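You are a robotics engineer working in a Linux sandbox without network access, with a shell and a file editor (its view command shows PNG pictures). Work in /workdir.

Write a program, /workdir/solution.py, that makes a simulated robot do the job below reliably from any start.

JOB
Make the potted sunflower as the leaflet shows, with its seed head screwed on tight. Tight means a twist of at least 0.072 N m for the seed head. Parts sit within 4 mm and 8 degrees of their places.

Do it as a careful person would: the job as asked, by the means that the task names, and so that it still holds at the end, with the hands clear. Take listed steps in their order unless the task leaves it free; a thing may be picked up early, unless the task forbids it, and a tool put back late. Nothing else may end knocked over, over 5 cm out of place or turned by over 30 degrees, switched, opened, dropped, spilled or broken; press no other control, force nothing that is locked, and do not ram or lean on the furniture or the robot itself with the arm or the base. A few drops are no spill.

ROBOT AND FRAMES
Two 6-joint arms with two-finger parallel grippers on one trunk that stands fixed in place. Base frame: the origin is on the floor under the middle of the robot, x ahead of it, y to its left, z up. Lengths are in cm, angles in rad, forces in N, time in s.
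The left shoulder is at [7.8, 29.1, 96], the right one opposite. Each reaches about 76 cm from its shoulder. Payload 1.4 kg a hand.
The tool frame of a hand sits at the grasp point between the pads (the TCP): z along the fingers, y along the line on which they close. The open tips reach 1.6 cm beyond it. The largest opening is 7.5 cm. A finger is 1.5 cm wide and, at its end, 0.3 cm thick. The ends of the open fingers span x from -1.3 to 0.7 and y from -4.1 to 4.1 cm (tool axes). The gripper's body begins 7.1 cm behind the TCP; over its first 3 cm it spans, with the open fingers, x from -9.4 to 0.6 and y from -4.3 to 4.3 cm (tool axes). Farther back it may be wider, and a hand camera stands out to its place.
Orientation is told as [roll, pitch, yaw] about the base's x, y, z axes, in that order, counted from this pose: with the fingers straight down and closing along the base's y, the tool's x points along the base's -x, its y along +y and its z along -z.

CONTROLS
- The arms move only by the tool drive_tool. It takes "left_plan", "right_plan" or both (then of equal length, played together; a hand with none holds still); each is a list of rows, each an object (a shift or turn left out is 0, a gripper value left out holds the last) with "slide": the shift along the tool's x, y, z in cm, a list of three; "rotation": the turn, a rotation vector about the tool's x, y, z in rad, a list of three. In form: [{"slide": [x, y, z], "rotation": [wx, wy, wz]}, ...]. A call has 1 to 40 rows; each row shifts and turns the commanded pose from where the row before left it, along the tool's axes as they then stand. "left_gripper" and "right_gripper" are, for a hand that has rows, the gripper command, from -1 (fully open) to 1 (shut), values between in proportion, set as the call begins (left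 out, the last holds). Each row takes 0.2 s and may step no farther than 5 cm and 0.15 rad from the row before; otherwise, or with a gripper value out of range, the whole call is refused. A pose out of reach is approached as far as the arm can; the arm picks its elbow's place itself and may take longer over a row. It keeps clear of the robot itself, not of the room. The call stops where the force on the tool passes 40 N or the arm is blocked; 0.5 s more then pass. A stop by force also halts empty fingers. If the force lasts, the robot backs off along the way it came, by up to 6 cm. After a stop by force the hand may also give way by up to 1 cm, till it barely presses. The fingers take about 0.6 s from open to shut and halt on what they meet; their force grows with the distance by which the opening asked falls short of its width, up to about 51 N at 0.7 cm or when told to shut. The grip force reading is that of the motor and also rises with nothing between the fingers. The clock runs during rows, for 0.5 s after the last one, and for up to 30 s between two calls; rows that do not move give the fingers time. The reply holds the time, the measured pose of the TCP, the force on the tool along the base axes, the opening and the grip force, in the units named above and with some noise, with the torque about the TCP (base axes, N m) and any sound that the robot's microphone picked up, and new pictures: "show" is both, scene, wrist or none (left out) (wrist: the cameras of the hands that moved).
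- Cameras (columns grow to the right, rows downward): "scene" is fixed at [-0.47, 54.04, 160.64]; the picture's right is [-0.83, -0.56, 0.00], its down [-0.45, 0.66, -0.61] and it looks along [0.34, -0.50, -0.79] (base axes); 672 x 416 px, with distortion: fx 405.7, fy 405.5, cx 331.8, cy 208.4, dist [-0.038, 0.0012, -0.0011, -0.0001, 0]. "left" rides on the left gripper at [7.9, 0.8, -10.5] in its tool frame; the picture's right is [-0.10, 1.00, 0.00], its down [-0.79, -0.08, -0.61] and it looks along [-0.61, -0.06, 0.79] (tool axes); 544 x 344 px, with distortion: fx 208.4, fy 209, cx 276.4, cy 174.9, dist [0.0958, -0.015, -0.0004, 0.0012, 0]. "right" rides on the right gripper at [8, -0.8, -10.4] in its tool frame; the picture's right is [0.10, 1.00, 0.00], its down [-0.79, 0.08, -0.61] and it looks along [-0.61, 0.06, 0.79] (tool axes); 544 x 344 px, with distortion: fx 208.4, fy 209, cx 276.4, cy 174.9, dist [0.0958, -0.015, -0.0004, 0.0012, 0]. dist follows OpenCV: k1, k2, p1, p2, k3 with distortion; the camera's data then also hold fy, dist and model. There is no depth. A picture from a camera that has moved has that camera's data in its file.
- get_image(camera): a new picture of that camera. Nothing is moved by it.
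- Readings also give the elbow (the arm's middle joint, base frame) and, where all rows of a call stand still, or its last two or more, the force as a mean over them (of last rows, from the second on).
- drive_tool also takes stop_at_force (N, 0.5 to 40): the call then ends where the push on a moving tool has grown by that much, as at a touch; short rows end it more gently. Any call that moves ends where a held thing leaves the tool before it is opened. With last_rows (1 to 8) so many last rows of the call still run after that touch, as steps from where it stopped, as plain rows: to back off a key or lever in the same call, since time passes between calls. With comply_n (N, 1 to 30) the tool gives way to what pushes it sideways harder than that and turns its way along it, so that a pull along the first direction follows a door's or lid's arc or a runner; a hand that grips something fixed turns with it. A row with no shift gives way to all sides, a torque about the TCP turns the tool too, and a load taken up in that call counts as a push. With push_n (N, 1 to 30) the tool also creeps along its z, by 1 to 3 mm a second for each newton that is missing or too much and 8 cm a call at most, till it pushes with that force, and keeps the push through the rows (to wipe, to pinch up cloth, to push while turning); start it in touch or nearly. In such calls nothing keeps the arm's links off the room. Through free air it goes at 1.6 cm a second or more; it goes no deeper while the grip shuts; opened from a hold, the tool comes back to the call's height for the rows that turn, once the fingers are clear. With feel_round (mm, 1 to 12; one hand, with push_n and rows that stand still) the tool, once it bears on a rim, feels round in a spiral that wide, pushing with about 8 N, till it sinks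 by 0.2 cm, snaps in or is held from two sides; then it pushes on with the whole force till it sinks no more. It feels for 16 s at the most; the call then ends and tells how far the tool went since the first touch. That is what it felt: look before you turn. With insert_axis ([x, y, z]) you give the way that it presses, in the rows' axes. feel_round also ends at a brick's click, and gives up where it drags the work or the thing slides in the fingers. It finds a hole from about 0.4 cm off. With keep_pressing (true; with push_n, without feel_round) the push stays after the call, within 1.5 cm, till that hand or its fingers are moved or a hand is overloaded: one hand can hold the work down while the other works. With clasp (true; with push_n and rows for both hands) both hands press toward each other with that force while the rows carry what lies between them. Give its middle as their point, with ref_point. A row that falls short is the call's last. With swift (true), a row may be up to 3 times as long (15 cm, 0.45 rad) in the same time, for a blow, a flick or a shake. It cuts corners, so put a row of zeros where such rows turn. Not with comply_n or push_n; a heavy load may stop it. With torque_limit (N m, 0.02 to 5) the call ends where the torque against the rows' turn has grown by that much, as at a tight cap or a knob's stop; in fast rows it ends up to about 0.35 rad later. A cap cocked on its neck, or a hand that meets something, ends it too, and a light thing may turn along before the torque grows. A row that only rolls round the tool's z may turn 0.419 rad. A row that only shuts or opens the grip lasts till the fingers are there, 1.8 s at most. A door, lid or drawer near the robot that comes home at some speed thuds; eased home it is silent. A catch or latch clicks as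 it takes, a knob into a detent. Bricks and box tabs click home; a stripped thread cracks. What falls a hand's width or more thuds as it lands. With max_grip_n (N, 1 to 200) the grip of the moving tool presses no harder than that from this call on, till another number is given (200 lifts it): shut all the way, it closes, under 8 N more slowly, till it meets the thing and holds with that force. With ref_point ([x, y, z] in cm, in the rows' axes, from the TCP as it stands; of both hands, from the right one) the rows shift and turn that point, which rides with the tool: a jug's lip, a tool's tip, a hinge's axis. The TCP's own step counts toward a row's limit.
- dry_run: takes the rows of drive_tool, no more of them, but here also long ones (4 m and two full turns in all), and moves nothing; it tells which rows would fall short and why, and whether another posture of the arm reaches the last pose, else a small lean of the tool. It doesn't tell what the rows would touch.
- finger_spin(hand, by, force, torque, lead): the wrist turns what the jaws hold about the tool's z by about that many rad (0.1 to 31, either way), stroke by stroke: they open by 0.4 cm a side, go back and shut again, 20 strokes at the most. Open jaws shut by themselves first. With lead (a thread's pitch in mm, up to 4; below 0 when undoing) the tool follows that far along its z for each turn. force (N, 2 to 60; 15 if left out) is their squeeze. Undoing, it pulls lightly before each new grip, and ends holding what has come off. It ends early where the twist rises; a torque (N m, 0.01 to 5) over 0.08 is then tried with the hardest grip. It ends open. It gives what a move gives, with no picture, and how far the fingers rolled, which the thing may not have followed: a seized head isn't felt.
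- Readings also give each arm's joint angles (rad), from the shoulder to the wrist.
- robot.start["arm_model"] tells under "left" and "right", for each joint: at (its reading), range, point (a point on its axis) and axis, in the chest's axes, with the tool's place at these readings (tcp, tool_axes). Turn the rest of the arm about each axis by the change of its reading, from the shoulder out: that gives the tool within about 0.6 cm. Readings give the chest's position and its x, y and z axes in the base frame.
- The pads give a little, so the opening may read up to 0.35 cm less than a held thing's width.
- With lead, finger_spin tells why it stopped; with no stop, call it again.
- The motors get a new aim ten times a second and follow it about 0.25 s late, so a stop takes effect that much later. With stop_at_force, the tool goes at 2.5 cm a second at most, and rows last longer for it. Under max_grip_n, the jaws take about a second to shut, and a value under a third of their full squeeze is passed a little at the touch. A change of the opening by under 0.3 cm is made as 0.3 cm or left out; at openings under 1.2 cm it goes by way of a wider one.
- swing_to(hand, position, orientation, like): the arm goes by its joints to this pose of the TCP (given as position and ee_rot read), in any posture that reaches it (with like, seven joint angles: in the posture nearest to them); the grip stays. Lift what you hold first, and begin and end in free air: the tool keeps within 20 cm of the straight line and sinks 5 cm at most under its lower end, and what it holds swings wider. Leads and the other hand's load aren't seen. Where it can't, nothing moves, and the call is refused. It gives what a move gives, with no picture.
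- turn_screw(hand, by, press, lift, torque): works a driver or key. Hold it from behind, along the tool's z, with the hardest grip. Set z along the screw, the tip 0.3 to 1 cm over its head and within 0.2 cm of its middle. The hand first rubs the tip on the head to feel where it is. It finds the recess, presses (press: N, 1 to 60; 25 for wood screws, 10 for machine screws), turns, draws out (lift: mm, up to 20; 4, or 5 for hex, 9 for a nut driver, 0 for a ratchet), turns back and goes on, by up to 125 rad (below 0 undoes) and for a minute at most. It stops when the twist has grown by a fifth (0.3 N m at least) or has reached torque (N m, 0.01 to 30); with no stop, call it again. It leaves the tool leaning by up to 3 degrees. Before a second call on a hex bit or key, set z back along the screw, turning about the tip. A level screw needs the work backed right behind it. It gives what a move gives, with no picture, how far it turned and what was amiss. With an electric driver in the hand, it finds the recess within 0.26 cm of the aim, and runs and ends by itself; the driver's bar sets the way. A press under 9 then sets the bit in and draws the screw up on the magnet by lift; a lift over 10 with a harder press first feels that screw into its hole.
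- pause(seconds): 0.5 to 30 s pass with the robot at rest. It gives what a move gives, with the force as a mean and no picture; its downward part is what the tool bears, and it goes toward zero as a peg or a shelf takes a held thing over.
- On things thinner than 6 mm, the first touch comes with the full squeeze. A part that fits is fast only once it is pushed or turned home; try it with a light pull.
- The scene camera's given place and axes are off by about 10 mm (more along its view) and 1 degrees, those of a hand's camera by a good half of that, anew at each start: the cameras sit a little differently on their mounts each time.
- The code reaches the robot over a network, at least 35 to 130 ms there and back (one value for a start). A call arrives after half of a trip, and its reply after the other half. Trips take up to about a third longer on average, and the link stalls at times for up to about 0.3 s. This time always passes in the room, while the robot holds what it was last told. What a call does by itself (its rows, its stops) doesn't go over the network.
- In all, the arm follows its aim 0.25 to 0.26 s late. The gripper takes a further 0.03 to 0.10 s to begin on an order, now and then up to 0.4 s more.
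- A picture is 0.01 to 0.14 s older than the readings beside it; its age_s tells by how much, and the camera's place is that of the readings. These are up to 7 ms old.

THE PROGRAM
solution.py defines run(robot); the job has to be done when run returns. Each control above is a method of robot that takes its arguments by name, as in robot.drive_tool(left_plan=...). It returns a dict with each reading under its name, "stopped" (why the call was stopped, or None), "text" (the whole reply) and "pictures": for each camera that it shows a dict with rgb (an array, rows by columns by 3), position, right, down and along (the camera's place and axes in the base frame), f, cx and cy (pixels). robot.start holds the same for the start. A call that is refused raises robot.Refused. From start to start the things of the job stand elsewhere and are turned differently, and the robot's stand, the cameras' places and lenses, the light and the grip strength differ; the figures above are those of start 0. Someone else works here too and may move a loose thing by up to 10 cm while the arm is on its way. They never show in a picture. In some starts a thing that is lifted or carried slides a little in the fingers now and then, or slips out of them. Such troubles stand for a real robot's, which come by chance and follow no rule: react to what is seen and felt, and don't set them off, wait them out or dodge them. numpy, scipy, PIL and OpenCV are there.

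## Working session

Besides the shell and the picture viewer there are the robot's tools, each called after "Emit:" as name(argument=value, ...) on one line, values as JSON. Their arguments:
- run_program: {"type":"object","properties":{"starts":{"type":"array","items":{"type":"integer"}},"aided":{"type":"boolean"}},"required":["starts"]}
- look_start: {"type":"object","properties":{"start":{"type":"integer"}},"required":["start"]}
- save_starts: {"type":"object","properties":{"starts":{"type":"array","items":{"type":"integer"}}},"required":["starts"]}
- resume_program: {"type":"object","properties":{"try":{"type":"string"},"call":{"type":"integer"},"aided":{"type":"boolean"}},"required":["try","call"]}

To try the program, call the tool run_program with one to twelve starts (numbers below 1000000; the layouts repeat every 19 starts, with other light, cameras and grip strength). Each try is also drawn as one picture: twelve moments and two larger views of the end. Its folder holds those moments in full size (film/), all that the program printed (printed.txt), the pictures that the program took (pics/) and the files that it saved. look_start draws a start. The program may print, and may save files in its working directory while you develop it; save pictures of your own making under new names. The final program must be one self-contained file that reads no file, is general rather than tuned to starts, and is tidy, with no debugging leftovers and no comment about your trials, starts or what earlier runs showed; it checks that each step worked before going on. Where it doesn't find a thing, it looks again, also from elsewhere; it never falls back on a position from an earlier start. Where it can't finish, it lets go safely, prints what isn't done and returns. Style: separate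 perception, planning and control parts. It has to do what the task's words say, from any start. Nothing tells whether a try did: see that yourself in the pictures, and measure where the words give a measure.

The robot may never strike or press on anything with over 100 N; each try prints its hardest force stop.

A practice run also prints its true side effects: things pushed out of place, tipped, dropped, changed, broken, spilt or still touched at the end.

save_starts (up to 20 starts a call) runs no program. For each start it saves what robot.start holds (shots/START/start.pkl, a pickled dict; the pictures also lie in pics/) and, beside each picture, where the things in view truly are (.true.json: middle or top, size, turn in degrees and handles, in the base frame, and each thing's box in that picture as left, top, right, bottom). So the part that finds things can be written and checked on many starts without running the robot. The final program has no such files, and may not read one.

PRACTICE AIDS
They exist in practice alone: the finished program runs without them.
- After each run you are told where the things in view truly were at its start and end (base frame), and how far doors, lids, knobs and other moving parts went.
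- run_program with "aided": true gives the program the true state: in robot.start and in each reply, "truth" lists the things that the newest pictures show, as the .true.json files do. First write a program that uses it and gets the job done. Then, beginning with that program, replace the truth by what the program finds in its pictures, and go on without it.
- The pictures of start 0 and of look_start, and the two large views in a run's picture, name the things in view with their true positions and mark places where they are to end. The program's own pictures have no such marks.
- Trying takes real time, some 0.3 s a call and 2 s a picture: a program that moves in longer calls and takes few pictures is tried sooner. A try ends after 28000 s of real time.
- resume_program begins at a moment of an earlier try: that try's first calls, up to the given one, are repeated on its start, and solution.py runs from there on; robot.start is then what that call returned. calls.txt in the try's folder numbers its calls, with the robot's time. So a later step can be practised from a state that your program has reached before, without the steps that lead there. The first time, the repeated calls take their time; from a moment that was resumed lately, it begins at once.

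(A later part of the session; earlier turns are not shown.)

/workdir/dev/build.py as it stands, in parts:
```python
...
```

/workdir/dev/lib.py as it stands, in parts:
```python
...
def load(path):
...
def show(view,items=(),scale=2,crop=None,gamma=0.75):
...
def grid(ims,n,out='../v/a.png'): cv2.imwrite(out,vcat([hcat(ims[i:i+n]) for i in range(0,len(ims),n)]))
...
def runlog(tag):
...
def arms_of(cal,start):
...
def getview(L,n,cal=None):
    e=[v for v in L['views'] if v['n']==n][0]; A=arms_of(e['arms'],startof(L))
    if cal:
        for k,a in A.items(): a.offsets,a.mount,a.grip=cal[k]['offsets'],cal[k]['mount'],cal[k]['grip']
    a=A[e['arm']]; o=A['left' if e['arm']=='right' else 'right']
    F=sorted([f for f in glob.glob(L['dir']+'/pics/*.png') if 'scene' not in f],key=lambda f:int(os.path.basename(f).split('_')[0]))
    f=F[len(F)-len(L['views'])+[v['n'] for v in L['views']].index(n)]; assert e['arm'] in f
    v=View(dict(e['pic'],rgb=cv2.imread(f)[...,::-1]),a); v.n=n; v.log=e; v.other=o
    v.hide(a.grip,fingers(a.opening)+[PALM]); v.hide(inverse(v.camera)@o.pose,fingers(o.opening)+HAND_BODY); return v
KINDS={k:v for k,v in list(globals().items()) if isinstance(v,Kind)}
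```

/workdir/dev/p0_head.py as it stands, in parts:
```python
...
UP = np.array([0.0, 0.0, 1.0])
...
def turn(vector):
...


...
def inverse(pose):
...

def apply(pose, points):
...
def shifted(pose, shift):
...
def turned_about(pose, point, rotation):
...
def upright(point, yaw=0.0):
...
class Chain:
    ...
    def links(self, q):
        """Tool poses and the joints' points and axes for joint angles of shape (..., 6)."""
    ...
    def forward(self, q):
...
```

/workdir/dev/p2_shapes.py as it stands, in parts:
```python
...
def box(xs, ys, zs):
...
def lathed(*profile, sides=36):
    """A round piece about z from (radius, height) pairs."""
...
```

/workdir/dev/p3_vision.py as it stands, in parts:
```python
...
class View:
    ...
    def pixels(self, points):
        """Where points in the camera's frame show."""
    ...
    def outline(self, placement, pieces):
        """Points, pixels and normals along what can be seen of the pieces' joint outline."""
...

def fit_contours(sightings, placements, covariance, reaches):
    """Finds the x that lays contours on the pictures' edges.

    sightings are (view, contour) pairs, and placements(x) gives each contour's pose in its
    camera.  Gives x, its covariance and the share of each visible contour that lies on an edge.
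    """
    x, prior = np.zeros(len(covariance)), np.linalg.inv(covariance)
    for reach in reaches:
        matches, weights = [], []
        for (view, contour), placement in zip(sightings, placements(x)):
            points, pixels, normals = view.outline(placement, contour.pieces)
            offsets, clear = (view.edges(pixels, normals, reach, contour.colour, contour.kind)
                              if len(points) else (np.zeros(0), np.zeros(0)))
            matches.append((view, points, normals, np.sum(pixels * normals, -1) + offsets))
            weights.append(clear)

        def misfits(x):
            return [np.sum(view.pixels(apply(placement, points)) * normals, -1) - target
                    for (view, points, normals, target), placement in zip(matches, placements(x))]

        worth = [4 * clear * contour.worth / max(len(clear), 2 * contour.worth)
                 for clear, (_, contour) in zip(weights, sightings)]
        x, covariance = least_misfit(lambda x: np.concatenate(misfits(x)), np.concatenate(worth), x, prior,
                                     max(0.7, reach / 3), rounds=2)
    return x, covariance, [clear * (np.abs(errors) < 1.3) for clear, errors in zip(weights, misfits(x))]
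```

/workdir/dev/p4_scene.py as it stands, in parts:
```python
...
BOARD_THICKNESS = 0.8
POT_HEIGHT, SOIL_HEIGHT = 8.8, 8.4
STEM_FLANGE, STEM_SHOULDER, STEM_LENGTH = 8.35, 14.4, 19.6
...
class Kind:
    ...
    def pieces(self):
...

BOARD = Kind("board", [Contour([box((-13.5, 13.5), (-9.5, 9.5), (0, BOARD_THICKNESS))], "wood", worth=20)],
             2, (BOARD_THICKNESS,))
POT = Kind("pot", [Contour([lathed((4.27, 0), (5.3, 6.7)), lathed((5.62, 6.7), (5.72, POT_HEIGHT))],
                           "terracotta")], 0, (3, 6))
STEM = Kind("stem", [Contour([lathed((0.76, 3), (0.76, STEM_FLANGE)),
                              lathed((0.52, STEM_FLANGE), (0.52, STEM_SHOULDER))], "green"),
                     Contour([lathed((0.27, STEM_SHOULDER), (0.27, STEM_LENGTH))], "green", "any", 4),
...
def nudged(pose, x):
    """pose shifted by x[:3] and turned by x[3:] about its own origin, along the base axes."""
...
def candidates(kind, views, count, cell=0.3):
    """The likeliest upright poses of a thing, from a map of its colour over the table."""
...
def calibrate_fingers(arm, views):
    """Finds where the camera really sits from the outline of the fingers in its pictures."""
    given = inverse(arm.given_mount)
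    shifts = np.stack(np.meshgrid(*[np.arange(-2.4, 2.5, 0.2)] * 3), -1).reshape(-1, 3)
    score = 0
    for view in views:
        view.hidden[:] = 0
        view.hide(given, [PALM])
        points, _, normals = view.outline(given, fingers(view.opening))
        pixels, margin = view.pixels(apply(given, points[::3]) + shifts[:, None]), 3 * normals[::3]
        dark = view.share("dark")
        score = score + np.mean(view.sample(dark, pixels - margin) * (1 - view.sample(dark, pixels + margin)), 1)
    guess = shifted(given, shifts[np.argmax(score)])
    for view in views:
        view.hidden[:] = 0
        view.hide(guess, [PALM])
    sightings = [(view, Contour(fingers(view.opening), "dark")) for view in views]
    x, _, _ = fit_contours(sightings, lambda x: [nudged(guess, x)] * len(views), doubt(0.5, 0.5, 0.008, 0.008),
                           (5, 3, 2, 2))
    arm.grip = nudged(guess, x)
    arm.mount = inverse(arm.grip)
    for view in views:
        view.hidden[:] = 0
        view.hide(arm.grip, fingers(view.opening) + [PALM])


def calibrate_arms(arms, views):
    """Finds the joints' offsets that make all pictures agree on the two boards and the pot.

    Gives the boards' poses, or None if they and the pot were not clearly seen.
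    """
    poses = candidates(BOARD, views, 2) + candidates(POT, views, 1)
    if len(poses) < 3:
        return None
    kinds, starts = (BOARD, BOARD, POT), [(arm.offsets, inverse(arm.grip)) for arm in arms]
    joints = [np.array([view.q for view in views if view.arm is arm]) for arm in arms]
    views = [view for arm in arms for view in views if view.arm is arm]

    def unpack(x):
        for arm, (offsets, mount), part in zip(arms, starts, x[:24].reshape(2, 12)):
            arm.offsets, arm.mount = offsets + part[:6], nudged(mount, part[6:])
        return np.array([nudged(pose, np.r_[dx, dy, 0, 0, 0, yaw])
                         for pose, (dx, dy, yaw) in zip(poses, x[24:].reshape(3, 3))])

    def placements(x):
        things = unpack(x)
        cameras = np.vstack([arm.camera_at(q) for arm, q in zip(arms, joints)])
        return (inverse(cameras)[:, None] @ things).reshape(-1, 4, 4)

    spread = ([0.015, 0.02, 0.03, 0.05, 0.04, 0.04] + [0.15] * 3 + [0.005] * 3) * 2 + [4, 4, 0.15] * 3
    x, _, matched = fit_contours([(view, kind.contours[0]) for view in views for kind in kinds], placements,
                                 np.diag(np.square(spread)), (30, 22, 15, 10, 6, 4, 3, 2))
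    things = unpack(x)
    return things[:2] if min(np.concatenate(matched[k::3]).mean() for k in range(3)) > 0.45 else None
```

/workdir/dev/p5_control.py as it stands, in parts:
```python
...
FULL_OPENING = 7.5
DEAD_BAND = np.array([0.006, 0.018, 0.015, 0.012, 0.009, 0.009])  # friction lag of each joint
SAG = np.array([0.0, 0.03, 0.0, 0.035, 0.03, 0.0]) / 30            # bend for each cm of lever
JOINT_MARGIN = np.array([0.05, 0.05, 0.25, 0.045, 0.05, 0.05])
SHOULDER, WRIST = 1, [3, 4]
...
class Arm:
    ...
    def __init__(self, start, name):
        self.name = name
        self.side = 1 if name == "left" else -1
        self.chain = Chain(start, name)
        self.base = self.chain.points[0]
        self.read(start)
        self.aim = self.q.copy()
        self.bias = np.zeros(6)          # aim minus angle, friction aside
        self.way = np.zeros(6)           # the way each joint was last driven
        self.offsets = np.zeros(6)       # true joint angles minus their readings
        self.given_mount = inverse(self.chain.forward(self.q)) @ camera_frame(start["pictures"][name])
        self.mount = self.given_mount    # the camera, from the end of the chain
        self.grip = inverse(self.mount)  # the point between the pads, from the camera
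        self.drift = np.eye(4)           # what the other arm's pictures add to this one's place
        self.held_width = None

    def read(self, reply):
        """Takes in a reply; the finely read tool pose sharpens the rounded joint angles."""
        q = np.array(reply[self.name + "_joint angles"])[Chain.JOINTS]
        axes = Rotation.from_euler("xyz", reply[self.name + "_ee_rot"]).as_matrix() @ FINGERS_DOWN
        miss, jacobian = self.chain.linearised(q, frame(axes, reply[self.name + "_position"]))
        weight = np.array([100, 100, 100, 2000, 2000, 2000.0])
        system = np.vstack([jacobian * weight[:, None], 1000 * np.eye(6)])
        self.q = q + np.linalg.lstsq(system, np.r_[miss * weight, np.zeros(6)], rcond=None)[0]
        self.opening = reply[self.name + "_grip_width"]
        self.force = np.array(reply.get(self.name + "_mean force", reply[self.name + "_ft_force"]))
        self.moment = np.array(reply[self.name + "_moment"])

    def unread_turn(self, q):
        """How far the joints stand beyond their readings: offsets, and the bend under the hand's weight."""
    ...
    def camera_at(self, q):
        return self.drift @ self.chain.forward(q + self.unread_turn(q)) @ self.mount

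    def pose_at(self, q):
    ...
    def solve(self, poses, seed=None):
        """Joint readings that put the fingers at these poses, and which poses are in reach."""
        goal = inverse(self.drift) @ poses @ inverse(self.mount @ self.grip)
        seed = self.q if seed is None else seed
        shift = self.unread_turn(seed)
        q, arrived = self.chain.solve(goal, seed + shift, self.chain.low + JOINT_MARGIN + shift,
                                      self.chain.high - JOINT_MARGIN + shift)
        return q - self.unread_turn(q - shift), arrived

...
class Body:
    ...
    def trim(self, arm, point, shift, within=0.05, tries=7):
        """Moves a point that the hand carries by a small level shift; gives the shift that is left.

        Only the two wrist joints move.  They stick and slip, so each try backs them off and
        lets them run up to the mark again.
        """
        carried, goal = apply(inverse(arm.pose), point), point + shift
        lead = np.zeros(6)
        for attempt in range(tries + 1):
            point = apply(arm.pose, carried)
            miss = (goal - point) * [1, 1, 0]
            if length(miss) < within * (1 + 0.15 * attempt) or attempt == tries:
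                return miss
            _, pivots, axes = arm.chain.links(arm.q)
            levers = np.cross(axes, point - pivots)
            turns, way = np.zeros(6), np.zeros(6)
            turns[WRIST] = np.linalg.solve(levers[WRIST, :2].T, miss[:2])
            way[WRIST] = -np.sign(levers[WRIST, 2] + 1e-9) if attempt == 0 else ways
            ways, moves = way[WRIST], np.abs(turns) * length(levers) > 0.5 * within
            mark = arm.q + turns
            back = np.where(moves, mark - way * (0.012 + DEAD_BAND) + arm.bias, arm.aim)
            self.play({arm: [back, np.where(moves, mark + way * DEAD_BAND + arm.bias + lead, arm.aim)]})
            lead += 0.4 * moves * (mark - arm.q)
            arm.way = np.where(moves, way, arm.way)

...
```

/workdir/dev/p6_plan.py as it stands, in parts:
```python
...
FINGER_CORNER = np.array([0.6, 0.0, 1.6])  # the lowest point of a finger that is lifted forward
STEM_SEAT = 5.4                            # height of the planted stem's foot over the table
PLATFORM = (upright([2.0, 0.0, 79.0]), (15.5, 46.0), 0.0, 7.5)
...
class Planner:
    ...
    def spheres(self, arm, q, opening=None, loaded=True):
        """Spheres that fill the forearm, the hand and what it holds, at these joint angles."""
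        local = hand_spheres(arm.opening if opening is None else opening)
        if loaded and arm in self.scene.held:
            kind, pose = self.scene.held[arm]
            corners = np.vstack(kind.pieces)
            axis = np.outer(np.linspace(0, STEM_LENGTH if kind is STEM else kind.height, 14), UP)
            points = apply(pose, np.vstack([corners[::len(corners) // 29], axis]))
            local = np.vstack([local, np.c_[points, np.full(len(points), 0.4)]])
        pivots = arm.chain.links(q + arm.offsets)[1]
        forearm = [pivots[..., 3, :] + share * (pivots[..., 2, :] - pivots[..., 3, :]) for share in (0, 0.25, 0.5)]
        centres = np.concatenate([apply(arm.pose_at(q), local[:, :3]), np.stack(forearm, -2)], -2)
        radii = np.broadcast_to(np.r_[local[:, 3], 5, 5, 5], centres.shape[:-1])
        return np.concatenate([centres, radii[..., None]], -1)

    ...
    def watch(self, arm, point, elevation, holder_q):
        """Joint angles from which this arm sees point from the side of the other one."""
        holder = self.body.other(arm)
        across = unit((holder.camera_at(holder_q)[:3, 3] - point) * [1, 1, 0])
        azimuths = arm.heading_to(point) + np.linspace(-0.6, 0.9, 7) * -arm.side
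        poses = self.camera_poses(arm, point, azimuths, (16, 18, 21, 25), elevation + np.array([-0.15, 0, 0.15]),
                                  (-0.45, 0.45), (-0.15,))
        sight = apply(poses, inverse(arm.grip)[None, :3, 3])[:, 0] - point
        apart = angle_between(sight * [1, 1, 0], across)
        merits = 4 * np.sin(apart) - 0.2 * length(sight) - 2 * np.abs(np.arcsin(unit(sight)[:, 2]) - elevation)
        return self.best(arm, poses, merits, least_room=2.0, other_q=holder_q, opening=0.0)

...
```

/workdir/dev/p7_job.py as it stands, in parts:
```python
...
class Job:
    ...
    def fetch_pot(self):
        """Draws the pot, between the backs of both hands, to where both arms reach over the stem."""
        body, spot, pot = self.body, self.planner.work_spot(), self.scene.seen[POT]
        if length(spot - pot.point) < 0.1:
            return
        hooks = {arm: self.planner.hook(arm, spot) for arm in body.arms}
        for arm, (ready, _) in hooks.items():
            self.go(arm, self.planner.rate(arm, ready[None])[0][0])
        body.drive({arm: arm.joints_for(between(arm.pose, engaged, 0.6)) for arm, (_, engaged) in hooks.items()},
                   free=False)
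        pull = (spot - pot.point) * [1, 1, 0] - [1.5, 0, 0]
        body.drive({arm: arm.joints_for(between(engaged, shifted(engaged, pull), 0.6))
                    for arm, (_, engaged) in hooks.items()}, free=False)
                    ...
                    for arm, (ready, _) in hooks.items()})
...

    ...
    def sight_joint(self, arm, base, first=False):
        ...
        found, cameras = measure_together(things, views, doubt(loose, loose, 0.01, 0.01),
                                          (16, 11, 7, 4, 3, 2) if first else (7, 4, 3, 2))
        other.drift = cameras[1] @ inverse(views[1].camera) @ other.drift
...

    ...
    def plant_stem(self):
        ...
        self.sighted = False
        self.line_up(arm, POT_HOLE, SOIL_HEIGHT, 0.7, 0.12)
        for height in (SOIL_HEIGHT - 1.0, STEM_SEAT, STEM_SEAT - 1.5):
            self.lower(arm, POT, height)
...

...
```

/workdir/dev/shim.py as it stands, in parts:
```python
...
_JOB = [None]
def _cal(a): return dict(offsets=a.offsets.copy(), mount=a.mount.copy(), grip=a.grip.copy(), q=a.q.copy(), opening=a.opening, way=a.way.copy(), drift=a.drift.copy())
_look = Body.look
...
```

```bash
cd /workdir/dev; python3 - <<'E'
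s=open('p5_control.py').read()
s=s.replace('''SAG = np.array([0.0, 0.03, 0.0, 0.035, 0.03, 0.0]) / 30            # bend for each cm of lever
''','''PLAY = np.array([0.0025, 0.0, 0.0, 0.0, 0.001, 0.001])             # half the slack of each gear
SAG = np.array([0.0, 0.005, 0.0, 0.018, 0.018, 0.0]) / 30          # bend for each cm of lever
''').replace("DEAD_BAND = np.array([0.006, 0.018, 0.015, 0.012, 0.009, 0.009])  #","DEAD_BAND = np.array([0.008, 0.018, 0.015, 0.012, 0.01, 0.01])    #")
s=s.replace('''        self.read(start)
        self.aim = self.q.copy()
        self.bias = np.zeros(6)          # aim minus angle, friction aside
        self.way = np.zeros(6)           # the way each joint was last driven
''','''        self.way = np.zeros(6)           # the way each joint was last driven
        self.read(start)
        self.aim = self.q.copy()
        self.bias = np.zeros(6)          # aim minus angle, friction aside
        self.stand = np.eye(4)           # where the arm truly stands, from where it should
''')
s=s.replace("rcond=None)[0]\n        self.opening","rcond=None)[0] - self.way * PLAY\n        self.opening")
s=s.replace('''        return self.drift @ self.chain.forward(q + self.unread_turn(q)) @ self.mount
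''','''        return self.drift @ self.stand @ self.chain.forward(q + self.unread_turn(q)) @ self.mount

    def pivots_at(self, q):
        return apply(self.stand, self.chain.links(q + self.offsets)[1])

    def levers(self, point):
        """How fast each joint moves a point that the hand carries."""
        return np.cross(self.chain.links(self.q + self.offsets)[2], point - self.pivots_at(self.q))
''')
s=s.replace("goal = inverse(self.drift) @ poses","goal = inverse(self.drift @ self.stand) @ poses")
s=s.replace('''            _, pivots, axes = arm.chain.links(arm.q)
            levers = np.cross(axes, point - pivots)
''','''            levers = arm.levers(point)
''')
s=s.replace('''        _, pivots, axes = arm.chain.links(arm.q)
        lever = np.cross(axes[SHOULDER], point - pivots[SHOULDER])
''','''        lever = arm.levers(point)[SHOULDER]
''')
open('p5_control.py','w').write(s)
s=open('p6_plan.py').read()
s=s.replace("pivots = arm.chain.links(q + arm.offsets)[1]","pivots = arm.pivots_at(q)")
open('p6_plan.py','w').write(s)
s=open('p4_scene.py').read()
i=s.index('def calibrate_arms')
s=s[:i]+'''# what an arm's joint offsets, camera mount and stand are off by: the usual values and their spread
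ARM_ERRORS = np.array([[0, 0.008, 0.006, 0, 0, 0, 0.15, 0, -0.35, 0, -0.007, 0, 0.1, 0, -0.2, 0, -0.022],
                       [0.006, 0.009, 0.006, 0.045, 0.03, 0.05, 0.12, 0.05, 0.12, 0.003, 0.006, 0.003,
                        0.25, 0.3, 0.1, 0.003, 0.008]])


def set_errors(arm, errors):
    """The readings hide part of the wrist's offset by a shift of the whole arm."""
    shift = errors[12:15] + [22 * errors[3], 0, 0]
    arm.offsets, arm.mount = errors[:6], nudged(inverse(arm.grip), errors[6:12])
    arm.stand = shifted(turned_about(np.eye(4), arm.base, turn([*errors[15:], 0])), shift)


def calibrate_arms(arms, views):
    """Finds the arms' errors that make all pictures agree on the two boards and the pot.

    Gives the boards' poses, or None if they and the pot were not clearly seen.
    """
    poses = candidates(BOARD, views, 2) + candidates(POT, views, 1)
    if len(poses) < 3:
        return None
    kinds, (usual, spread) = (BOARD, BOARD, POT), ARM_ERRORS
    joints = [np.array([view.q for view in views if view.arm is arm]) for arm in arms]
    views = [view for arm in arms for view in views if view.arm is arm]

    def unpack(x):
        for arm, part in zip(arms, x[9:].reshape(2, -1)):
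            arm.errors = usual + part
            set_errors(arm, arm.errors)
        return np.array([nudged(pose, np.r_[dx, dy, 0, 0, 0, yaw])
                         for pose, (dx, dy, yaw) in zip(poses, x[:9].reshape(3, 3))])

    def placements(x):
        things = unpack(x)
        cameras = np.vstack([arm.camera_at(q) for arm, q in zip(arms, joints)])
        return (inverse(cameras)[:, None] @ things).reshape(-1, 4, 4)

    start = np.r_[np.zeros(9), np.concatenate([arm.errors - usual for arm in arms])]
    x, _, matched = fit_contours([(view, kind.contours[0]) for view in views for kind in kinds], placements,
                                 np.diag(np.square([4, 4, 0.15] * 3 + [*spread] * 2)),
                                 (30, 22, 15, 10, 6, 4, 3, 2), start)
    things = unpack(x)
    return things[:2] if min(np.concatenate(matched[k::3]).mean() for k in range(3)) > 0.45 else None
'''
s=s.replace('''    arm.mount = inverse(arm.grip)
''','''    set_errors(arm, ARM_ERRORS[0])
''').replace('''            arm.errors = usual + part
            set_errors(arm, arm.errors)''','''            set_errors(arm, usual + part)''').replace("    arm.offsets, arm.mount = errors[:6], nudged(inverse(arm.grip), errors[6:12])","    arm.errors, arm.offsets, arm.mount = errors, errors[:6], nudged(inverse(arm.grip), errors[6:12])")
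open('p4_scene.py','w').write(s)
s=open('p3_vision.py').read()
s=s.replace("def fit_contours(sightings, placements, covariance, reaches):","def fit_contours(sightings, placements, covariance, reaches, start=0.0):").replace("x, prior = np.zeros(len(covariance)), np","x, prior = start + np.zeros(len(covariance)), np")
open('p3_vision.py','w').write(s)
s=open('shim.py').read()
s=s.replace("drift=a.drift.copy())","drift=a.drift.copy(), stand=a.stand.copy())")
open('shim.py','w').write(s)
s=open('lib.py').read()
s=s.replace("a.offsets,a.mount,a.grip=cal[k]['offsets'],cal[k]['mount'],cal[k]['grip']","a.offsets,a.mount,a.grip,a.stand=cal[k]['offsets'],cal[k]['mount'],cal[k]['grip'],cal[k].get('stand',np.eye(4))")
open('lib.py','w').write(s)
E
cat > t.py <<'E'
from lib import *
import sys
for n in map(int,sys.argv[1:]):
    L=runlog(f'015_start{n}'); S,cal,things,out=pickle.load(open(f'cam{n}.pkl','rb')); A=arms_of(cal,S); V=[]
    for e in L['views'][2:10]:
        v=getview(L,e['n'],cal); v.arm=A[e['arm']]; v.q=v.q-e['arms'][e['arm']]['way']*PLAY; V.append(v)
    for a in A.values(): set_errors(a,ARM_ERRORS[0])
    t=time.time(); calibrate_arms(list(A.values()),V); B=calibrate_arms(list(A.values()),V); t=time.time()-t
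    O=[o for o in out[10:] if o['s']>.6]; C=np.array([A[o['arm']].camera_at(o['q']-o['way']*PLAY) for o in O]); T=np.array([o['C'] for o in O])
    tip=lambda C:(C@[0,0,13,1])[:,:3]
    r=least_squares(lambda x:(apply(upright([x[0],x[1],0],x[2]),tip(C))-tip(T)).ravel(),np.zeros(3),loss='soft_l1',f_scale=.2); e=r.fun.reshape(-1,3)
    print(n,B is not None,'%.0fs'%t,'gauge',r.x,'raw',np.median(tip(C)-tip(T),0).round(2))
    for nm,a in A.items():
        m=np.array([o['arm']==nm for o in O]); print('   ',nm[0],'mean',e[m].mean(0).round(2),'med',np.median(abs(e[m]),0).round(2),'90%',np.quantile(abs(e[m]),.9,0).round(2),np.int32(1000*a.errors[:6]),a.errors[12:15].round(1),np.int32(1000*a.errors[15:]))
E
(python3 t.py 0 6 & python3 t.py 9 14; wait) 2>&1 | cut -c1-220
```

```text
0 True 7s gauge [-0.242 -0.072  0.004] raw [ 0.22 -0.07  0.11]
    l mean [0.04 0.15 0.25] med [0.07 0.13 0.24] 90% [0.28 0.31 0.36] [ -3   9  -3 -21  -6  14] [ 0.2  0.2 -0.1] [ -2 -26]
    r mean [-0.03 -0.17 -0.29] med [0.11 0.17 0.38] 90% [0.25 0.35 0.5 ] [   0   -6    7 -104    4   16] [ 0.  -0.2 -0.2] [ -8 -25]
6 True 6s gauge [0.047 0.309 0.009] raw [-0.05 -0.6  -0.04]
    l mean [0.04 0.19 0.1 ] med [0.11 0.19 0.13] 90% [0.19 0.38 0.31] [  3  13   0 -38   0  47] [ 0.1 -0.1 -0.1] [  1 -30]
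    r mean [-0.03 -0.17 -0.17] med [0.09 0.17 0.19] 90% [0.2  0.29 0.33] [  4  11  14   9  46 -93] [ 0.1  0.1 -0.3] [ -1 -36]
9 True 7s gauge [ 0.166 -0.194  0.005] raw [-0.15  0.02 -0.08]
    l mean [0.02 0.34 0.2 ] med [0.07 0.36 0.21] 90% [0.25 0.44 0.35] [  7  12  -3 -22   5 -13] [-0.1  0.5 -0.1] [ -3 -29]
    r mean [-0.01 -0.35 -0.23] med [0.08 0.35 0.22] 90% [0.21 0.48 0.35] [ 2 16 10 27 -2  3] [ 0.3 -0.5 -0.3] [ -6 -27]
14 True 6s gauge [-0.015  0.002  0.002] raw [ 0.01 -0.06  0.01]
    l mean [ 0.02  0.19 -0.05] med [0.08 0.17 0.08] 90% [0.2  0.33 0.24] [  0   8   1  -5 -23 -56] [ 0.2  0.2 -0.2] [  0 -20]
    r mean [-0.01 -0.21  0.02] med [0.09 0.19 0.07] 90% [0.19 0.37 0.16] [ 2  9  2 -1 17 23] [ 0.  -0.2 -0.2] [  2 -18]
```

```bash
cd /workdir/dev; python3 - <<'E'
s=open('p4_scene.py').read()
s=s.replace("[22 * errors[3], 0, 0]","[22 * errors[3], 8 * errors[4] - 3 * errors[5], 0]").replace("0.25, 0.3, 0.1, 0.003, 0.008]])","0.2, 0.1, 0.06, 0.0015, 0.006]])")
open('p4_scene.py','w').write(s)
s=open('t.py').read()
s=s.replace("import sys\n","import sys\ng=float(sys.argv.pop(1)); BOARD.contours[0].pieces[0][:]=box((-13.5-g,13.5+g),(-9.5-g,9.5+g),(0,.8)); print('grow',g)\n").replace("    print(n,B is","    0 and print(n,B is")
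open('t.py','w').write(s)
E
(python3 t.py 0 0 6 9 14 >o1 & python3 t.py 0.08 0 6 9 14 >o2; wait); cat o1 o2 | cut -c1-220
```

```text
grow 0.0
    l mean [0.04 0.11 0.21] med [0.07 0.11 0.21] 90% [0.31 0.3  0.31] [ -4   8  -4 -19  -6  12] [ 0.1  0.2 -0.2] [  0 -25]
    r mean [-0.03 -0.12 -0.35] med [0.09 0.13 0.42] 90% [0.22 0.33 0.54] [   0   -1    9 -108    5   16] [ 0.1 -0.2 -0.2] [ -4 -27]
    l mean [0.04 0.11 0.07] med [0.1  0.16 0.12] 90% [0.18 0.3  0.27] [  2  13   0 -38   0  46] [ 0.1  0.2 -0.2] [  2 -31]
    r mean [-0.03 -0.1  -0.17] med [0.08 0.12 0.21] 90% [0.19 0.24 0.31] [  3  13  13   9  47 -93] [ 0.1 -0.2 -0.2] [ -1 -36]
    l mean [0.03 0.24 0.14] med [0.07 0.24 0.14] 90% [0.27 0.33 0.27] [  5  12  -3 -22   5 -15] [-0.1  0.3 -0.2] [  0 -29]
    r mean [-0.02 -0.25 -0.27] med [0.09 0.24 0.28] 90% [0.18 0.39 0.39] [ 0 20 11 25 -2  4] [ 0.3 -0.3 -0.2] [ -4 -29]
    l mean [ 0.01  0.11 -0.09] med [0.08 0.1  0.08] 90% [0.21 0.24 0.28] [ -1   7   2  -5 -23 -57] [ 0.2  0.1 -0.2] [  0 -21]
    r mean [ 0.   -0.13 -0.  ] med [0.07 0.1  0.07] 90% [0.16 0.29 0.16] [ 1  7  3  0 16 23] [ 0.  -0.1 -0.2] [  0 -19]
grow 0.08
    l mean [0.05 0.2  0.32] med [0.1  0.18 0.33] 90% [0.35 0.48 0.42] [ -5  13  -9 -19  -6  11] [ 0.1  0.3 -0.1] [  0 -28]
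    r mean [-0.03 -0.22 -0.24] med [0.1  0.25 0.3 ] 90% [0.23 0.43 0.43] [  -2    2    6 -110    5   15] [ 0.1 -0.3 -0.2] [ -5 -32]
    l mean [0.04 0.19 0.16] med [0.12 0.2  0.18] 90% [0.2  0.45 0.38] [  0  18  -4 -39   0  45] [ 0.1  0.2 -0.2] [  2 -35]
    r mean [-0.02 -0.15 -0.12] med [0.07 0.16 0.17] 90% [0.17 0.3  0.28] [  1  16  10   7  47 -93] [ 0.1 -0.2 -0.2] [ -3 -40]
    l mean [0.03 0.34 0.21] med [0.09 0.34 0.22] 90% [0.32 0.46 0.37] [  4  15  -6 -24   5 -16] [-0.1  0.3 -0.1] [  0 -33]
    r mean [-0.01 -0.36 -0.17] med [0.07 0.33 0.18] 90% [0.18 0.52 0.3 ] [-1 23  8 23 -2  3] [ 0.3 -0.3 -0.2] [ -4 -33]
    l mean [ 0.01  0.19 -0.02] med [0.1  0.17 0.09] 90% [0.23 0.31 0.2 ] [ -1  11   0  -7 -22 -57] [ 0.1  0.2 -0.2] [  0 -24]
    r mean [ 0.01 -0.21  0.09] med [0.07 0.19 0.12] 90% [0.18 0.39 0.25] [ 0 11  0 -1 17 23] [ 0.  -0.2 -0.2] [  0 -23]
```

```bash
cd /workdir/dev; (python3 t.py -0.1 0 6 >o1 & python3 t.py -0.1 9 14 >o2; wait); cat o1 o2 | cut -c1-220
```

```text
grow -0.1
    l mean [ 0.03 -0.02  0.07] med [0.07 0.08 0.1 ] 90% [0.23 0.2  0.19] [ -3   2   1 -19  -7  14] [ 0.2  0.1 -0.2] [ -1 -21]
    r mean [-0.02  0.01 -0.48] med [0.07 0.07 0.52] 90% [0.22 0.26 0.66] [   1   -5   11 -104    6   17] [ 0.  -0.1 -0.2] [ -4 -21]
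    l mean [ 0.02  0.02 -0.04] med [0.08 0.11 0.12] 90% [0.17 0.18 0.25] [  3   7   5 -38   0  47] [ 0.1  0.1 -0.2] [  1 -25]
    r mean [-0.02 -0.03 -0.24] med [0.06 0.11 0.26] 90% [0.19 0.21 0.37] [  4   7  14  13  45 -94] [ 0.1 -0.1 -0.2] [  0 -28]
grow -0.1
    l mean [0.04 0.1  0.03] med [0.08 0.1  0.06] 90% [0.23 0.16 0.16] [  6   7   0 -19   4 -14] [-0.   0.2 -0.2] [ -1 -24]
    r mean [-0.04 -0.11 -0.4 ] med [0.13 0.1  0.41] 90% [0.22 0.21 0.51] [ 1 17 15 26 -2  5] [ 0.2 -0.2 -0.3] [ -3 -24]
    l mean [ 0.02  0.03 -0.18] med [0.06 0.06 0.14] 90% [0.2  0.17 0.38] [  0   2   5  -3 -23 -56] [ 0.2  0.1 -0.2] [  0 -17]
    r mean [-0.01 -0.03 -0.11] med [0.09 0.09 0.11] 90% [0.18 0.16 0.24] [ 2  3  7  0 16 23] [ 0.  -0.1 -0.2] [  1 -14]
```

```bash
cd /workdir/dev; python3 - <<'E'
s=open('p4_scene.py').read()
s=s.replace("box((-13.5, 13.5), (-9.5, 9.5), (0, BOARD_THICKNESS))","box((-13.44, 13.44), (-9.44, 9.44), (0, BOARD_THICKNESS))")
s=s.replace('''                              lathed((0.52, STEM_FLANGE)''','''                              lathed((0.85, STEM_FLANGE - 0.15), (0.85, STEM_FLANGE)),
                              lathed((0.52, STEM_FLANGE)''')
open('p4_scene.py','w').write(s)
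s=open('p6_plan.py').read()
s=s.replace("STEM_SEAT = 5.4 ","STEM_SEAT = 5.6 ")
open('p6_plan.py','w').write(s)
s=open('p7_job.py').read()
s=s.replace(" * [1, 1, 0] - [1.5, 0, 0]"," * [1, 1, 0]")
s=s.replace("(16, 11, 7, 4, 3, 2) if first else (7, 4, 3, 2)","(16, 11, 7, 4, 3, 2) if first else (9, 6, 4, 3, 2)").replace("SOIL_HEIGHT, 0.7, 0.12)","SOIL_HEIGHT, 0.7, 0.15)")
s=s.replace("(SOIL_HEIGHT - 1.0, STEM_SEAT, STEM_SEAT - 1.5)","(SOIL_HEIGHT - 1.0, STEM_SEAT - 1.2)")
open('p7_job.py','w').write(s)
E
python3 build.py
```

```text
1381 lines
```

Emit:
run_program(starts=[0,7], aided=true)

```text
start 0: the program ran to its end; ended at 443 s after 297 calls; force stops 0; side effects: none; picture: runs/016_start0/film.png
truly, at the start (base frame, cm): plaster-filled flower pot middle [53.8, 5.6, 79.4], turned 78.0 degrees; sunflower stem middle [49.2, -27.7, 85.6], turned -81.0 degrees; leaf pair middle [41.5, -31.4, 76.9], turned -75.0 degrees; calyx middle [46.3, 27.9, 76.4], turned -73.0 degrees; large petal ring middle [33.9, 37.6, 76.6], turned 8.0 degrees; small petal ring middle [42.6, -14.9, 76.6], turned 26.0 degrees; seed head middle [33.6, 19.8, 76.7], turned 76.0 degrees; petal board middle [40.9, 30.8, 75.7], turned -92.0 degrees; stem board middle [43.3, -19.5, 76.7], turned -81.0 degrees; glue gun plug middle [30.8, -50.0, 60.0], turned -90.0 degrees
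truly, at the end (base frame, cm): plaster-filled flower pot middle [40.5, 1.8, 79.4], turned 78.0 degrees; sunflower stem middle [40.5, 1.8, 90.4], turned -12.0 degrees; leaf pair middle [40.4, 1.8, 90.2], turned -37.0 degrees; calyx middle [40.4, 1.7, 95.7], turned -103.0 degrees; large petal ring middle [57.1, 2.3, 75.8], turned -17.0 degrees; small petal ring middle [40.8, 0.7, 100.0], turned 27.0 degrees; seed head middle [33.6, 19.9, 76.7], turned 76.0 degrees; petal board middle [40.9, 30.8, 75.7], turned -92.0 degrees; stem board middle [43.3, -19.5, 76.7], turned -81.0 degrees
102 [ 0.01 -0.01  0.36] [ 0.01 -0.01  0.  ]
line 105 [-0.17 -0.08 -0.1 ] [0.   0.01 0.  ]
  trim left [-0.03 -0.04 -0.  ]
line 113 [ 0.   -0.05 -0.11] [0.   0.01 0.  ]
  trim left [-0.02 -0.04 -0.  ]
line 117 [-0.03  0.   -0.13] [0.   0.01 0.  ]
dip 14.4 [ 0.   -0.   13.96] [-0.01  0.02  1.  ] [-1.  -0.4  0.3]
low [-0.07 -0.03 10.92] [-0.02  0.01  1.  ] [-1.4  0.4  0.6]
check leaf pair [40.88  1.78 91.15] [-0.04  0.02  1.  ] 0.05393521
step 4 done: call 130 clock [220.1] cpu 4
line 146 [ 0.36 -0.19 -1.09] [-0.01  0.02 -0.  ]
line 149 [-0.   -0.1  -0.21] [-0.01  0.02 -0.  ]
  trim left [-0.01 -0.05 -0.  ]
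line 157 [-0.01 -0.07 -0.01] [-0.01  0.02 -0.  ]
  trim left [-0.03 -0.02 -0.  ]
line 160 [ 0.   -0.01 -0.01] [-0.01  0.02 -0.  ]
dip 19.6 [ 0.02  0.03 19.25] [0.02 0.01 1.  ] [0.1 0.  0.3]
low [-0.09  0.02 14.82] [0.02 0.02 1.  ] [ 1.3 -1.5  0.6]
check calyx [40.56  1.54 95.26] [-0.    0.01  1.  ] 0.78338903
step 5 done: call 173 clock [281.2] cpu 3
line 189 [-0.28  0.07  0.12] [-0.03  0.01  0.  ]
  trim left [-0.06  0.    0.  ]
line 198 [-0.07 -0.04  0.53] [-0.03  0.    0.  ]
line 201 [-0.1  -0.36  0.67] [-0.01 -0.01  0.  ]
line 204 [ 0.07 -0.08  0.25] [-0. -0.  0.]
  trim left [ 0.04  0.03 -0.  ]
line 210 [ 0.03  0.08 -0.21] [ 0.01  0.01 -0.  ]
  trim left [ 0.02 -0.01 -0.  ]
line 214 [ 0.05 -0.01 -0.19] [-0.    0.01 -0.  ]
  trim left [ 0.03 -0.02 -0.  ]
line 220 [ 0.04 -0.07 -0.21] [-0.01  0.01 -0.  ]
  trim left [ 0.02 -0.04 -0.  ]
line 226 [ 0.05 -0.06 -0.21] [-0.01  0.01 -0.  ]
  trim left [ 0.01 -0.02 -0.  ]
line 233 [-0.03  0.02 -0.3 ] [-0.    0.01 -0.  ]
dip 19.6 [-0.09  0.02 19.23] [0.03 0.01 1.  ] [-1.6  1.2 -0.4]
low [-0.8   0.43 17.6 ] [-0.01  0.05  1.  ] [ 2.3 -0.7  3.8]
check large petal ring [ 41.26   0.96 100.15] [0.04 0.06 1.  ] 0.0547741
step 6 done: call 246 clock [373.7] cpu 5
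line 262 [-0.41 -0.76 -3.26] [-0.06  0.04 -0.  ]
line 265 [-0.73 -0.92 -2.75] [-0.07  0.08 -0.  ]
  ~ 266 heard: thud
line 268 [1.35 1.   1.85] [ 0.07 -0.04 -0.  ]
line 271 [0.73 0.39 1.26] [ 0.07 -0.01 -0.  ]
line 274 [-0.14  0.14  0.38] [ 0.01 -0.03 -0.  ]
line 277 [-0.25  0.16  0.37] [-0.   -0.03  0.  ]
line 280 [-0.2  -0.03  0.24] [ 0.01 -0.02 -0.  ]
  trim left [-0.01  0.04  0.  ]
line 284 [0.03 0.02 0.18] [ 0.01 -0.03 -0.  ]
dip 19.6 [ 0.13  0.1  19.57] [0.05 0.01 1.  ] [-0.1 -0.3  1. ]
low [-0.32 -0.32 18.29] [ 0.02 -0.02  1.  ] [2.2 1.2 2.6]
check small petal ring [41.17  1.65 99.74] [0.03 0.01 1.  ] 0.10727139
step 7 done: call 297 clock [443.4] cpu 4

start 7: the program ran to its end; ended at 106 s after 41 calls; force stops 0; side effects: sun stem is still touched; picture: runs/016_start7/film.png
truly, at the start (base frame, cm): plaster-filled flower pot middle [61.1, 2.6, 79.4], turned -83.0 degrees; sunflower stem middle [50.9, -36.4, 85.6], turned -99.0 degrees; leaf pair middle [38.7, -37.1, 76.9], turned -126.0 degrees; calyx middle [56.9, 14.0, 76.4], turned 93.0 degrees; large petal ring middle [47.6, 38.4, 76.6], turned 96.0 degrees; small petal ring middle [45.7, -14.0, 76.6], turned -109.0 degrees; seed head middle [38.9, 11.3, 76.6], turned -100.0 degrees; petal board middle [48.3, 25.5, 75.7], turned -90.0 degrees; stem board middle [47.9, -26.8, 76.7], turned -99.0 degrees
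truly, at the end (base frame, cm): plaster-filled flower pot middle [45.1, -0.6, 79.4], turned -70.0 degrees; sunflower stem middle [48.1, -18.6, 86.3], turned -112.0 degrees; leaf pair middle [38.7, -37.1, 76.9], turned -126.0 degrees; large petal ring middle [47.6, 38.4, 76.6], turned 96.0 degrees; small petal ring middle [45.7, -14.0, 76.6], turned -109.0 degrees; stem board middle [47.9, -26.8, 76.7], turned -99.0 degrees; petal board middle [48.3, 25.5, 75.7], turned -90.0 degrees; sunflower leaflet middle [80.1, 0.6, 87.0], turned -96.0 degrees
truly, parts that move: glue gun switch turns from -12 (shut) to 12 (open) degrees: 12 at the start, 12 to 12 on the way, 12 at the end
step 0 done: call 15 clock [17.7] cpu 7
step 1 done: call 22 clock [61.9] cpu 0
step 2 done: call 28 clock [84.8] cpu 0
  ! 41 stopped in row 11 (right hand): the held thing left the tool; the commanded pose is now the measured one []
                              ~~~~^^
  File "solution.py", line 1255, in plant_stem
    arm = self.take(STEM, (0.9,), points, yaws, [])
  File "solution.py", line 1198, in take
    self.go(arm, planner.rate(arm, (upright(points[0], yaw) @ grip)[None])[0][0])
    ~~~~~~~^^^^^^^^^^^^^^^^^^^^^^^^^^^^^^^^^^^^^^^^^^^^^^^^^^^^^^^^^^^^^^^^^^^^^^
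  File "solution.py", line 1103, in go
    raise Trouble(f"the {arm.name} arm was stopped on its way")
<run_path>.Trouble: the right arm was stopped on its way
```

```bash
cd /workdir/dev; cat >> lib.py <<'E'
def fitpics(L,ats,scale=4,w=70,h=50,up=0.5,draw=True,which=0):
    ims=[]
    for f in [f for f in L['fits'] if f['at'] in ats]:
        for n,cam in zip(f['views'],f['cams']):
            v=getview(L,n); it=[]
            for (k,(P,C,s)),col in zip(f['found'].items(),((255,255,0),(255,0,255),(0,0,255),(0,255,255))):
                for c in KINDS[k].contours: it.append((v.outline(inverse(cam)@P,c.pieces)[1],col))
            c=v.pixels(apply(inverse(cam)@list(f['found'].values())[which][0],up*UP)); ims.append(show(v,it if draw else [],scale,(c[0]-w,c[1]-h,c[0]+w,c[1]+h)))
    return ims
def fitlist(L,a=0,b=1e9):
    for f in L['fits']:
        if a<=f['at']<=b: print(f['at'],*['%s %s %s %.2f'%(k,P[:3,3].round(2),P[:2,2].round(3),s) for k,(P,C,s) in f['found'].items()],(f['cams'][-1]-f['cameras'][-1])[:3,3].round(2))
E
cat > t.py <<'E'
from lib import *
L=runlog('016_start0'); fitlist(L,186,240)
grid(fitpics(L,(233,236),3.5,110,60)+fitpics(L,(233,),3.5,110,60,draw=False),2)
L=runlog('016_start7')
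for c in L['calls'][37:]: print(c['n'],c['rows'],c['args'],[c['reply'].get(k) for k in ('clock','right_position','right_grip_width','right_grip_force')])
print(L['calls'][-1]['reply']['text'][:200])
E
python3 t.py
```

```text
189 LARGE_RING [ 40.77   1.6  102.2 ] [0.012 0.001] 0.90 STEM [40.1   1.06 82.23] [0.022 0.03 ] 0.32 [-0.01 -0.56  0.5 ]
198 LARGE_RING [ 40.55   1.66 102.18] [ 0.018 -0.004] 0.89 STEM [40.03  1.05 82.62] [0.023 0.03 ] 0.30 [-0.09 -0.09  0.11]
201 LARGE_RING [ 40.6    1.93 102.2 ] [0.027 0.012] 0.87 STEM [40.06  1.09 82.77] [0.022 0.026] 0.32 [0.08 0.09 0.05]
204 LARGE_RING [ 40.39   1.68 102.71] [0.025 0.025] 0.89 STEM [40.07  1.03 82.87] [0.022 0.028] 0.32 [0.08 0.11 0.07]
210 LARGE_RING [ 40.43   1.57 103.24] [0.015 0.031] 0.87 STEM [40.09  1.07 82.94] [0.024 0.026] 0.33 [ 0.08  0.16 -0.02]
214 LARGE_RING [ 40.43   1.66 103.27] [0.014 0.026] 0.85 STEM [40.1   1.04 82.99] [0.024 0.027] 0.32 [ 0.03  0.03 -0.02]
220 LARGE_RING [ 40.46   1.67 103.34] [0.01  0.025] 0.87 STEM [40.13  0.94 83.05] [0.023 0.03 ] 0.32 [ 0.05  0.09 -0.01]
226 LARGE_RING [ 40.48   1.63 103.43] [0.007 0.024] 0.84 STEM [40.27  0.88 83.13] [0.019 0.031] 0.32 [0.05 0.1  0.02]
233 LARGE_RING [ 40.54   1.57 103.5 ] [0.004 0.031] 0.84 STEM [40.31  0.82 83.12] [0.016 0.035] 0.33 [-0.02  0.07 -0.  ]
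236 LARGE_RING [ 40.69   1.41 102.25] [0.027 0.012] 0.86 STEM [40.32  0.78 83.03] [0.015 0.034] 0.33 [ 0.    0.03 -0.02]
239 LARGE_RING [ 41.18   0.84 100.36] [-0.009  0.05 ] 0.85 STEM [40.47  0.79 82.75] [-0.     0.034] 0.28 [-0.31 -0.13  0.06]
38 4 {'max_grip_n': 25, 'right_gripper': 1.0} [99.2, [49.66, -36.72, 87.47], 1.0, 28.2]
39 0 {'camera': 'right'} [None, None, None, None]
40 12 {} [102.4, [49.51, -36.64, 92.11], 1.0, 28.0]
41 24 {} [105.7, [47.39, -18.22, 95.66], 0.52, 21.5]
clock: 105.7
left_position: [27.12, 29.52, 101.71]
left_ee_rot: [-0.038, -0.269, 0.028]
left_ft_force: [0.9, -0.3, 0.4]
left_moment: [0.01, -0.05, -0.01]
left_grip_width: 0.0
left_grip_force: 44.7
lef
```

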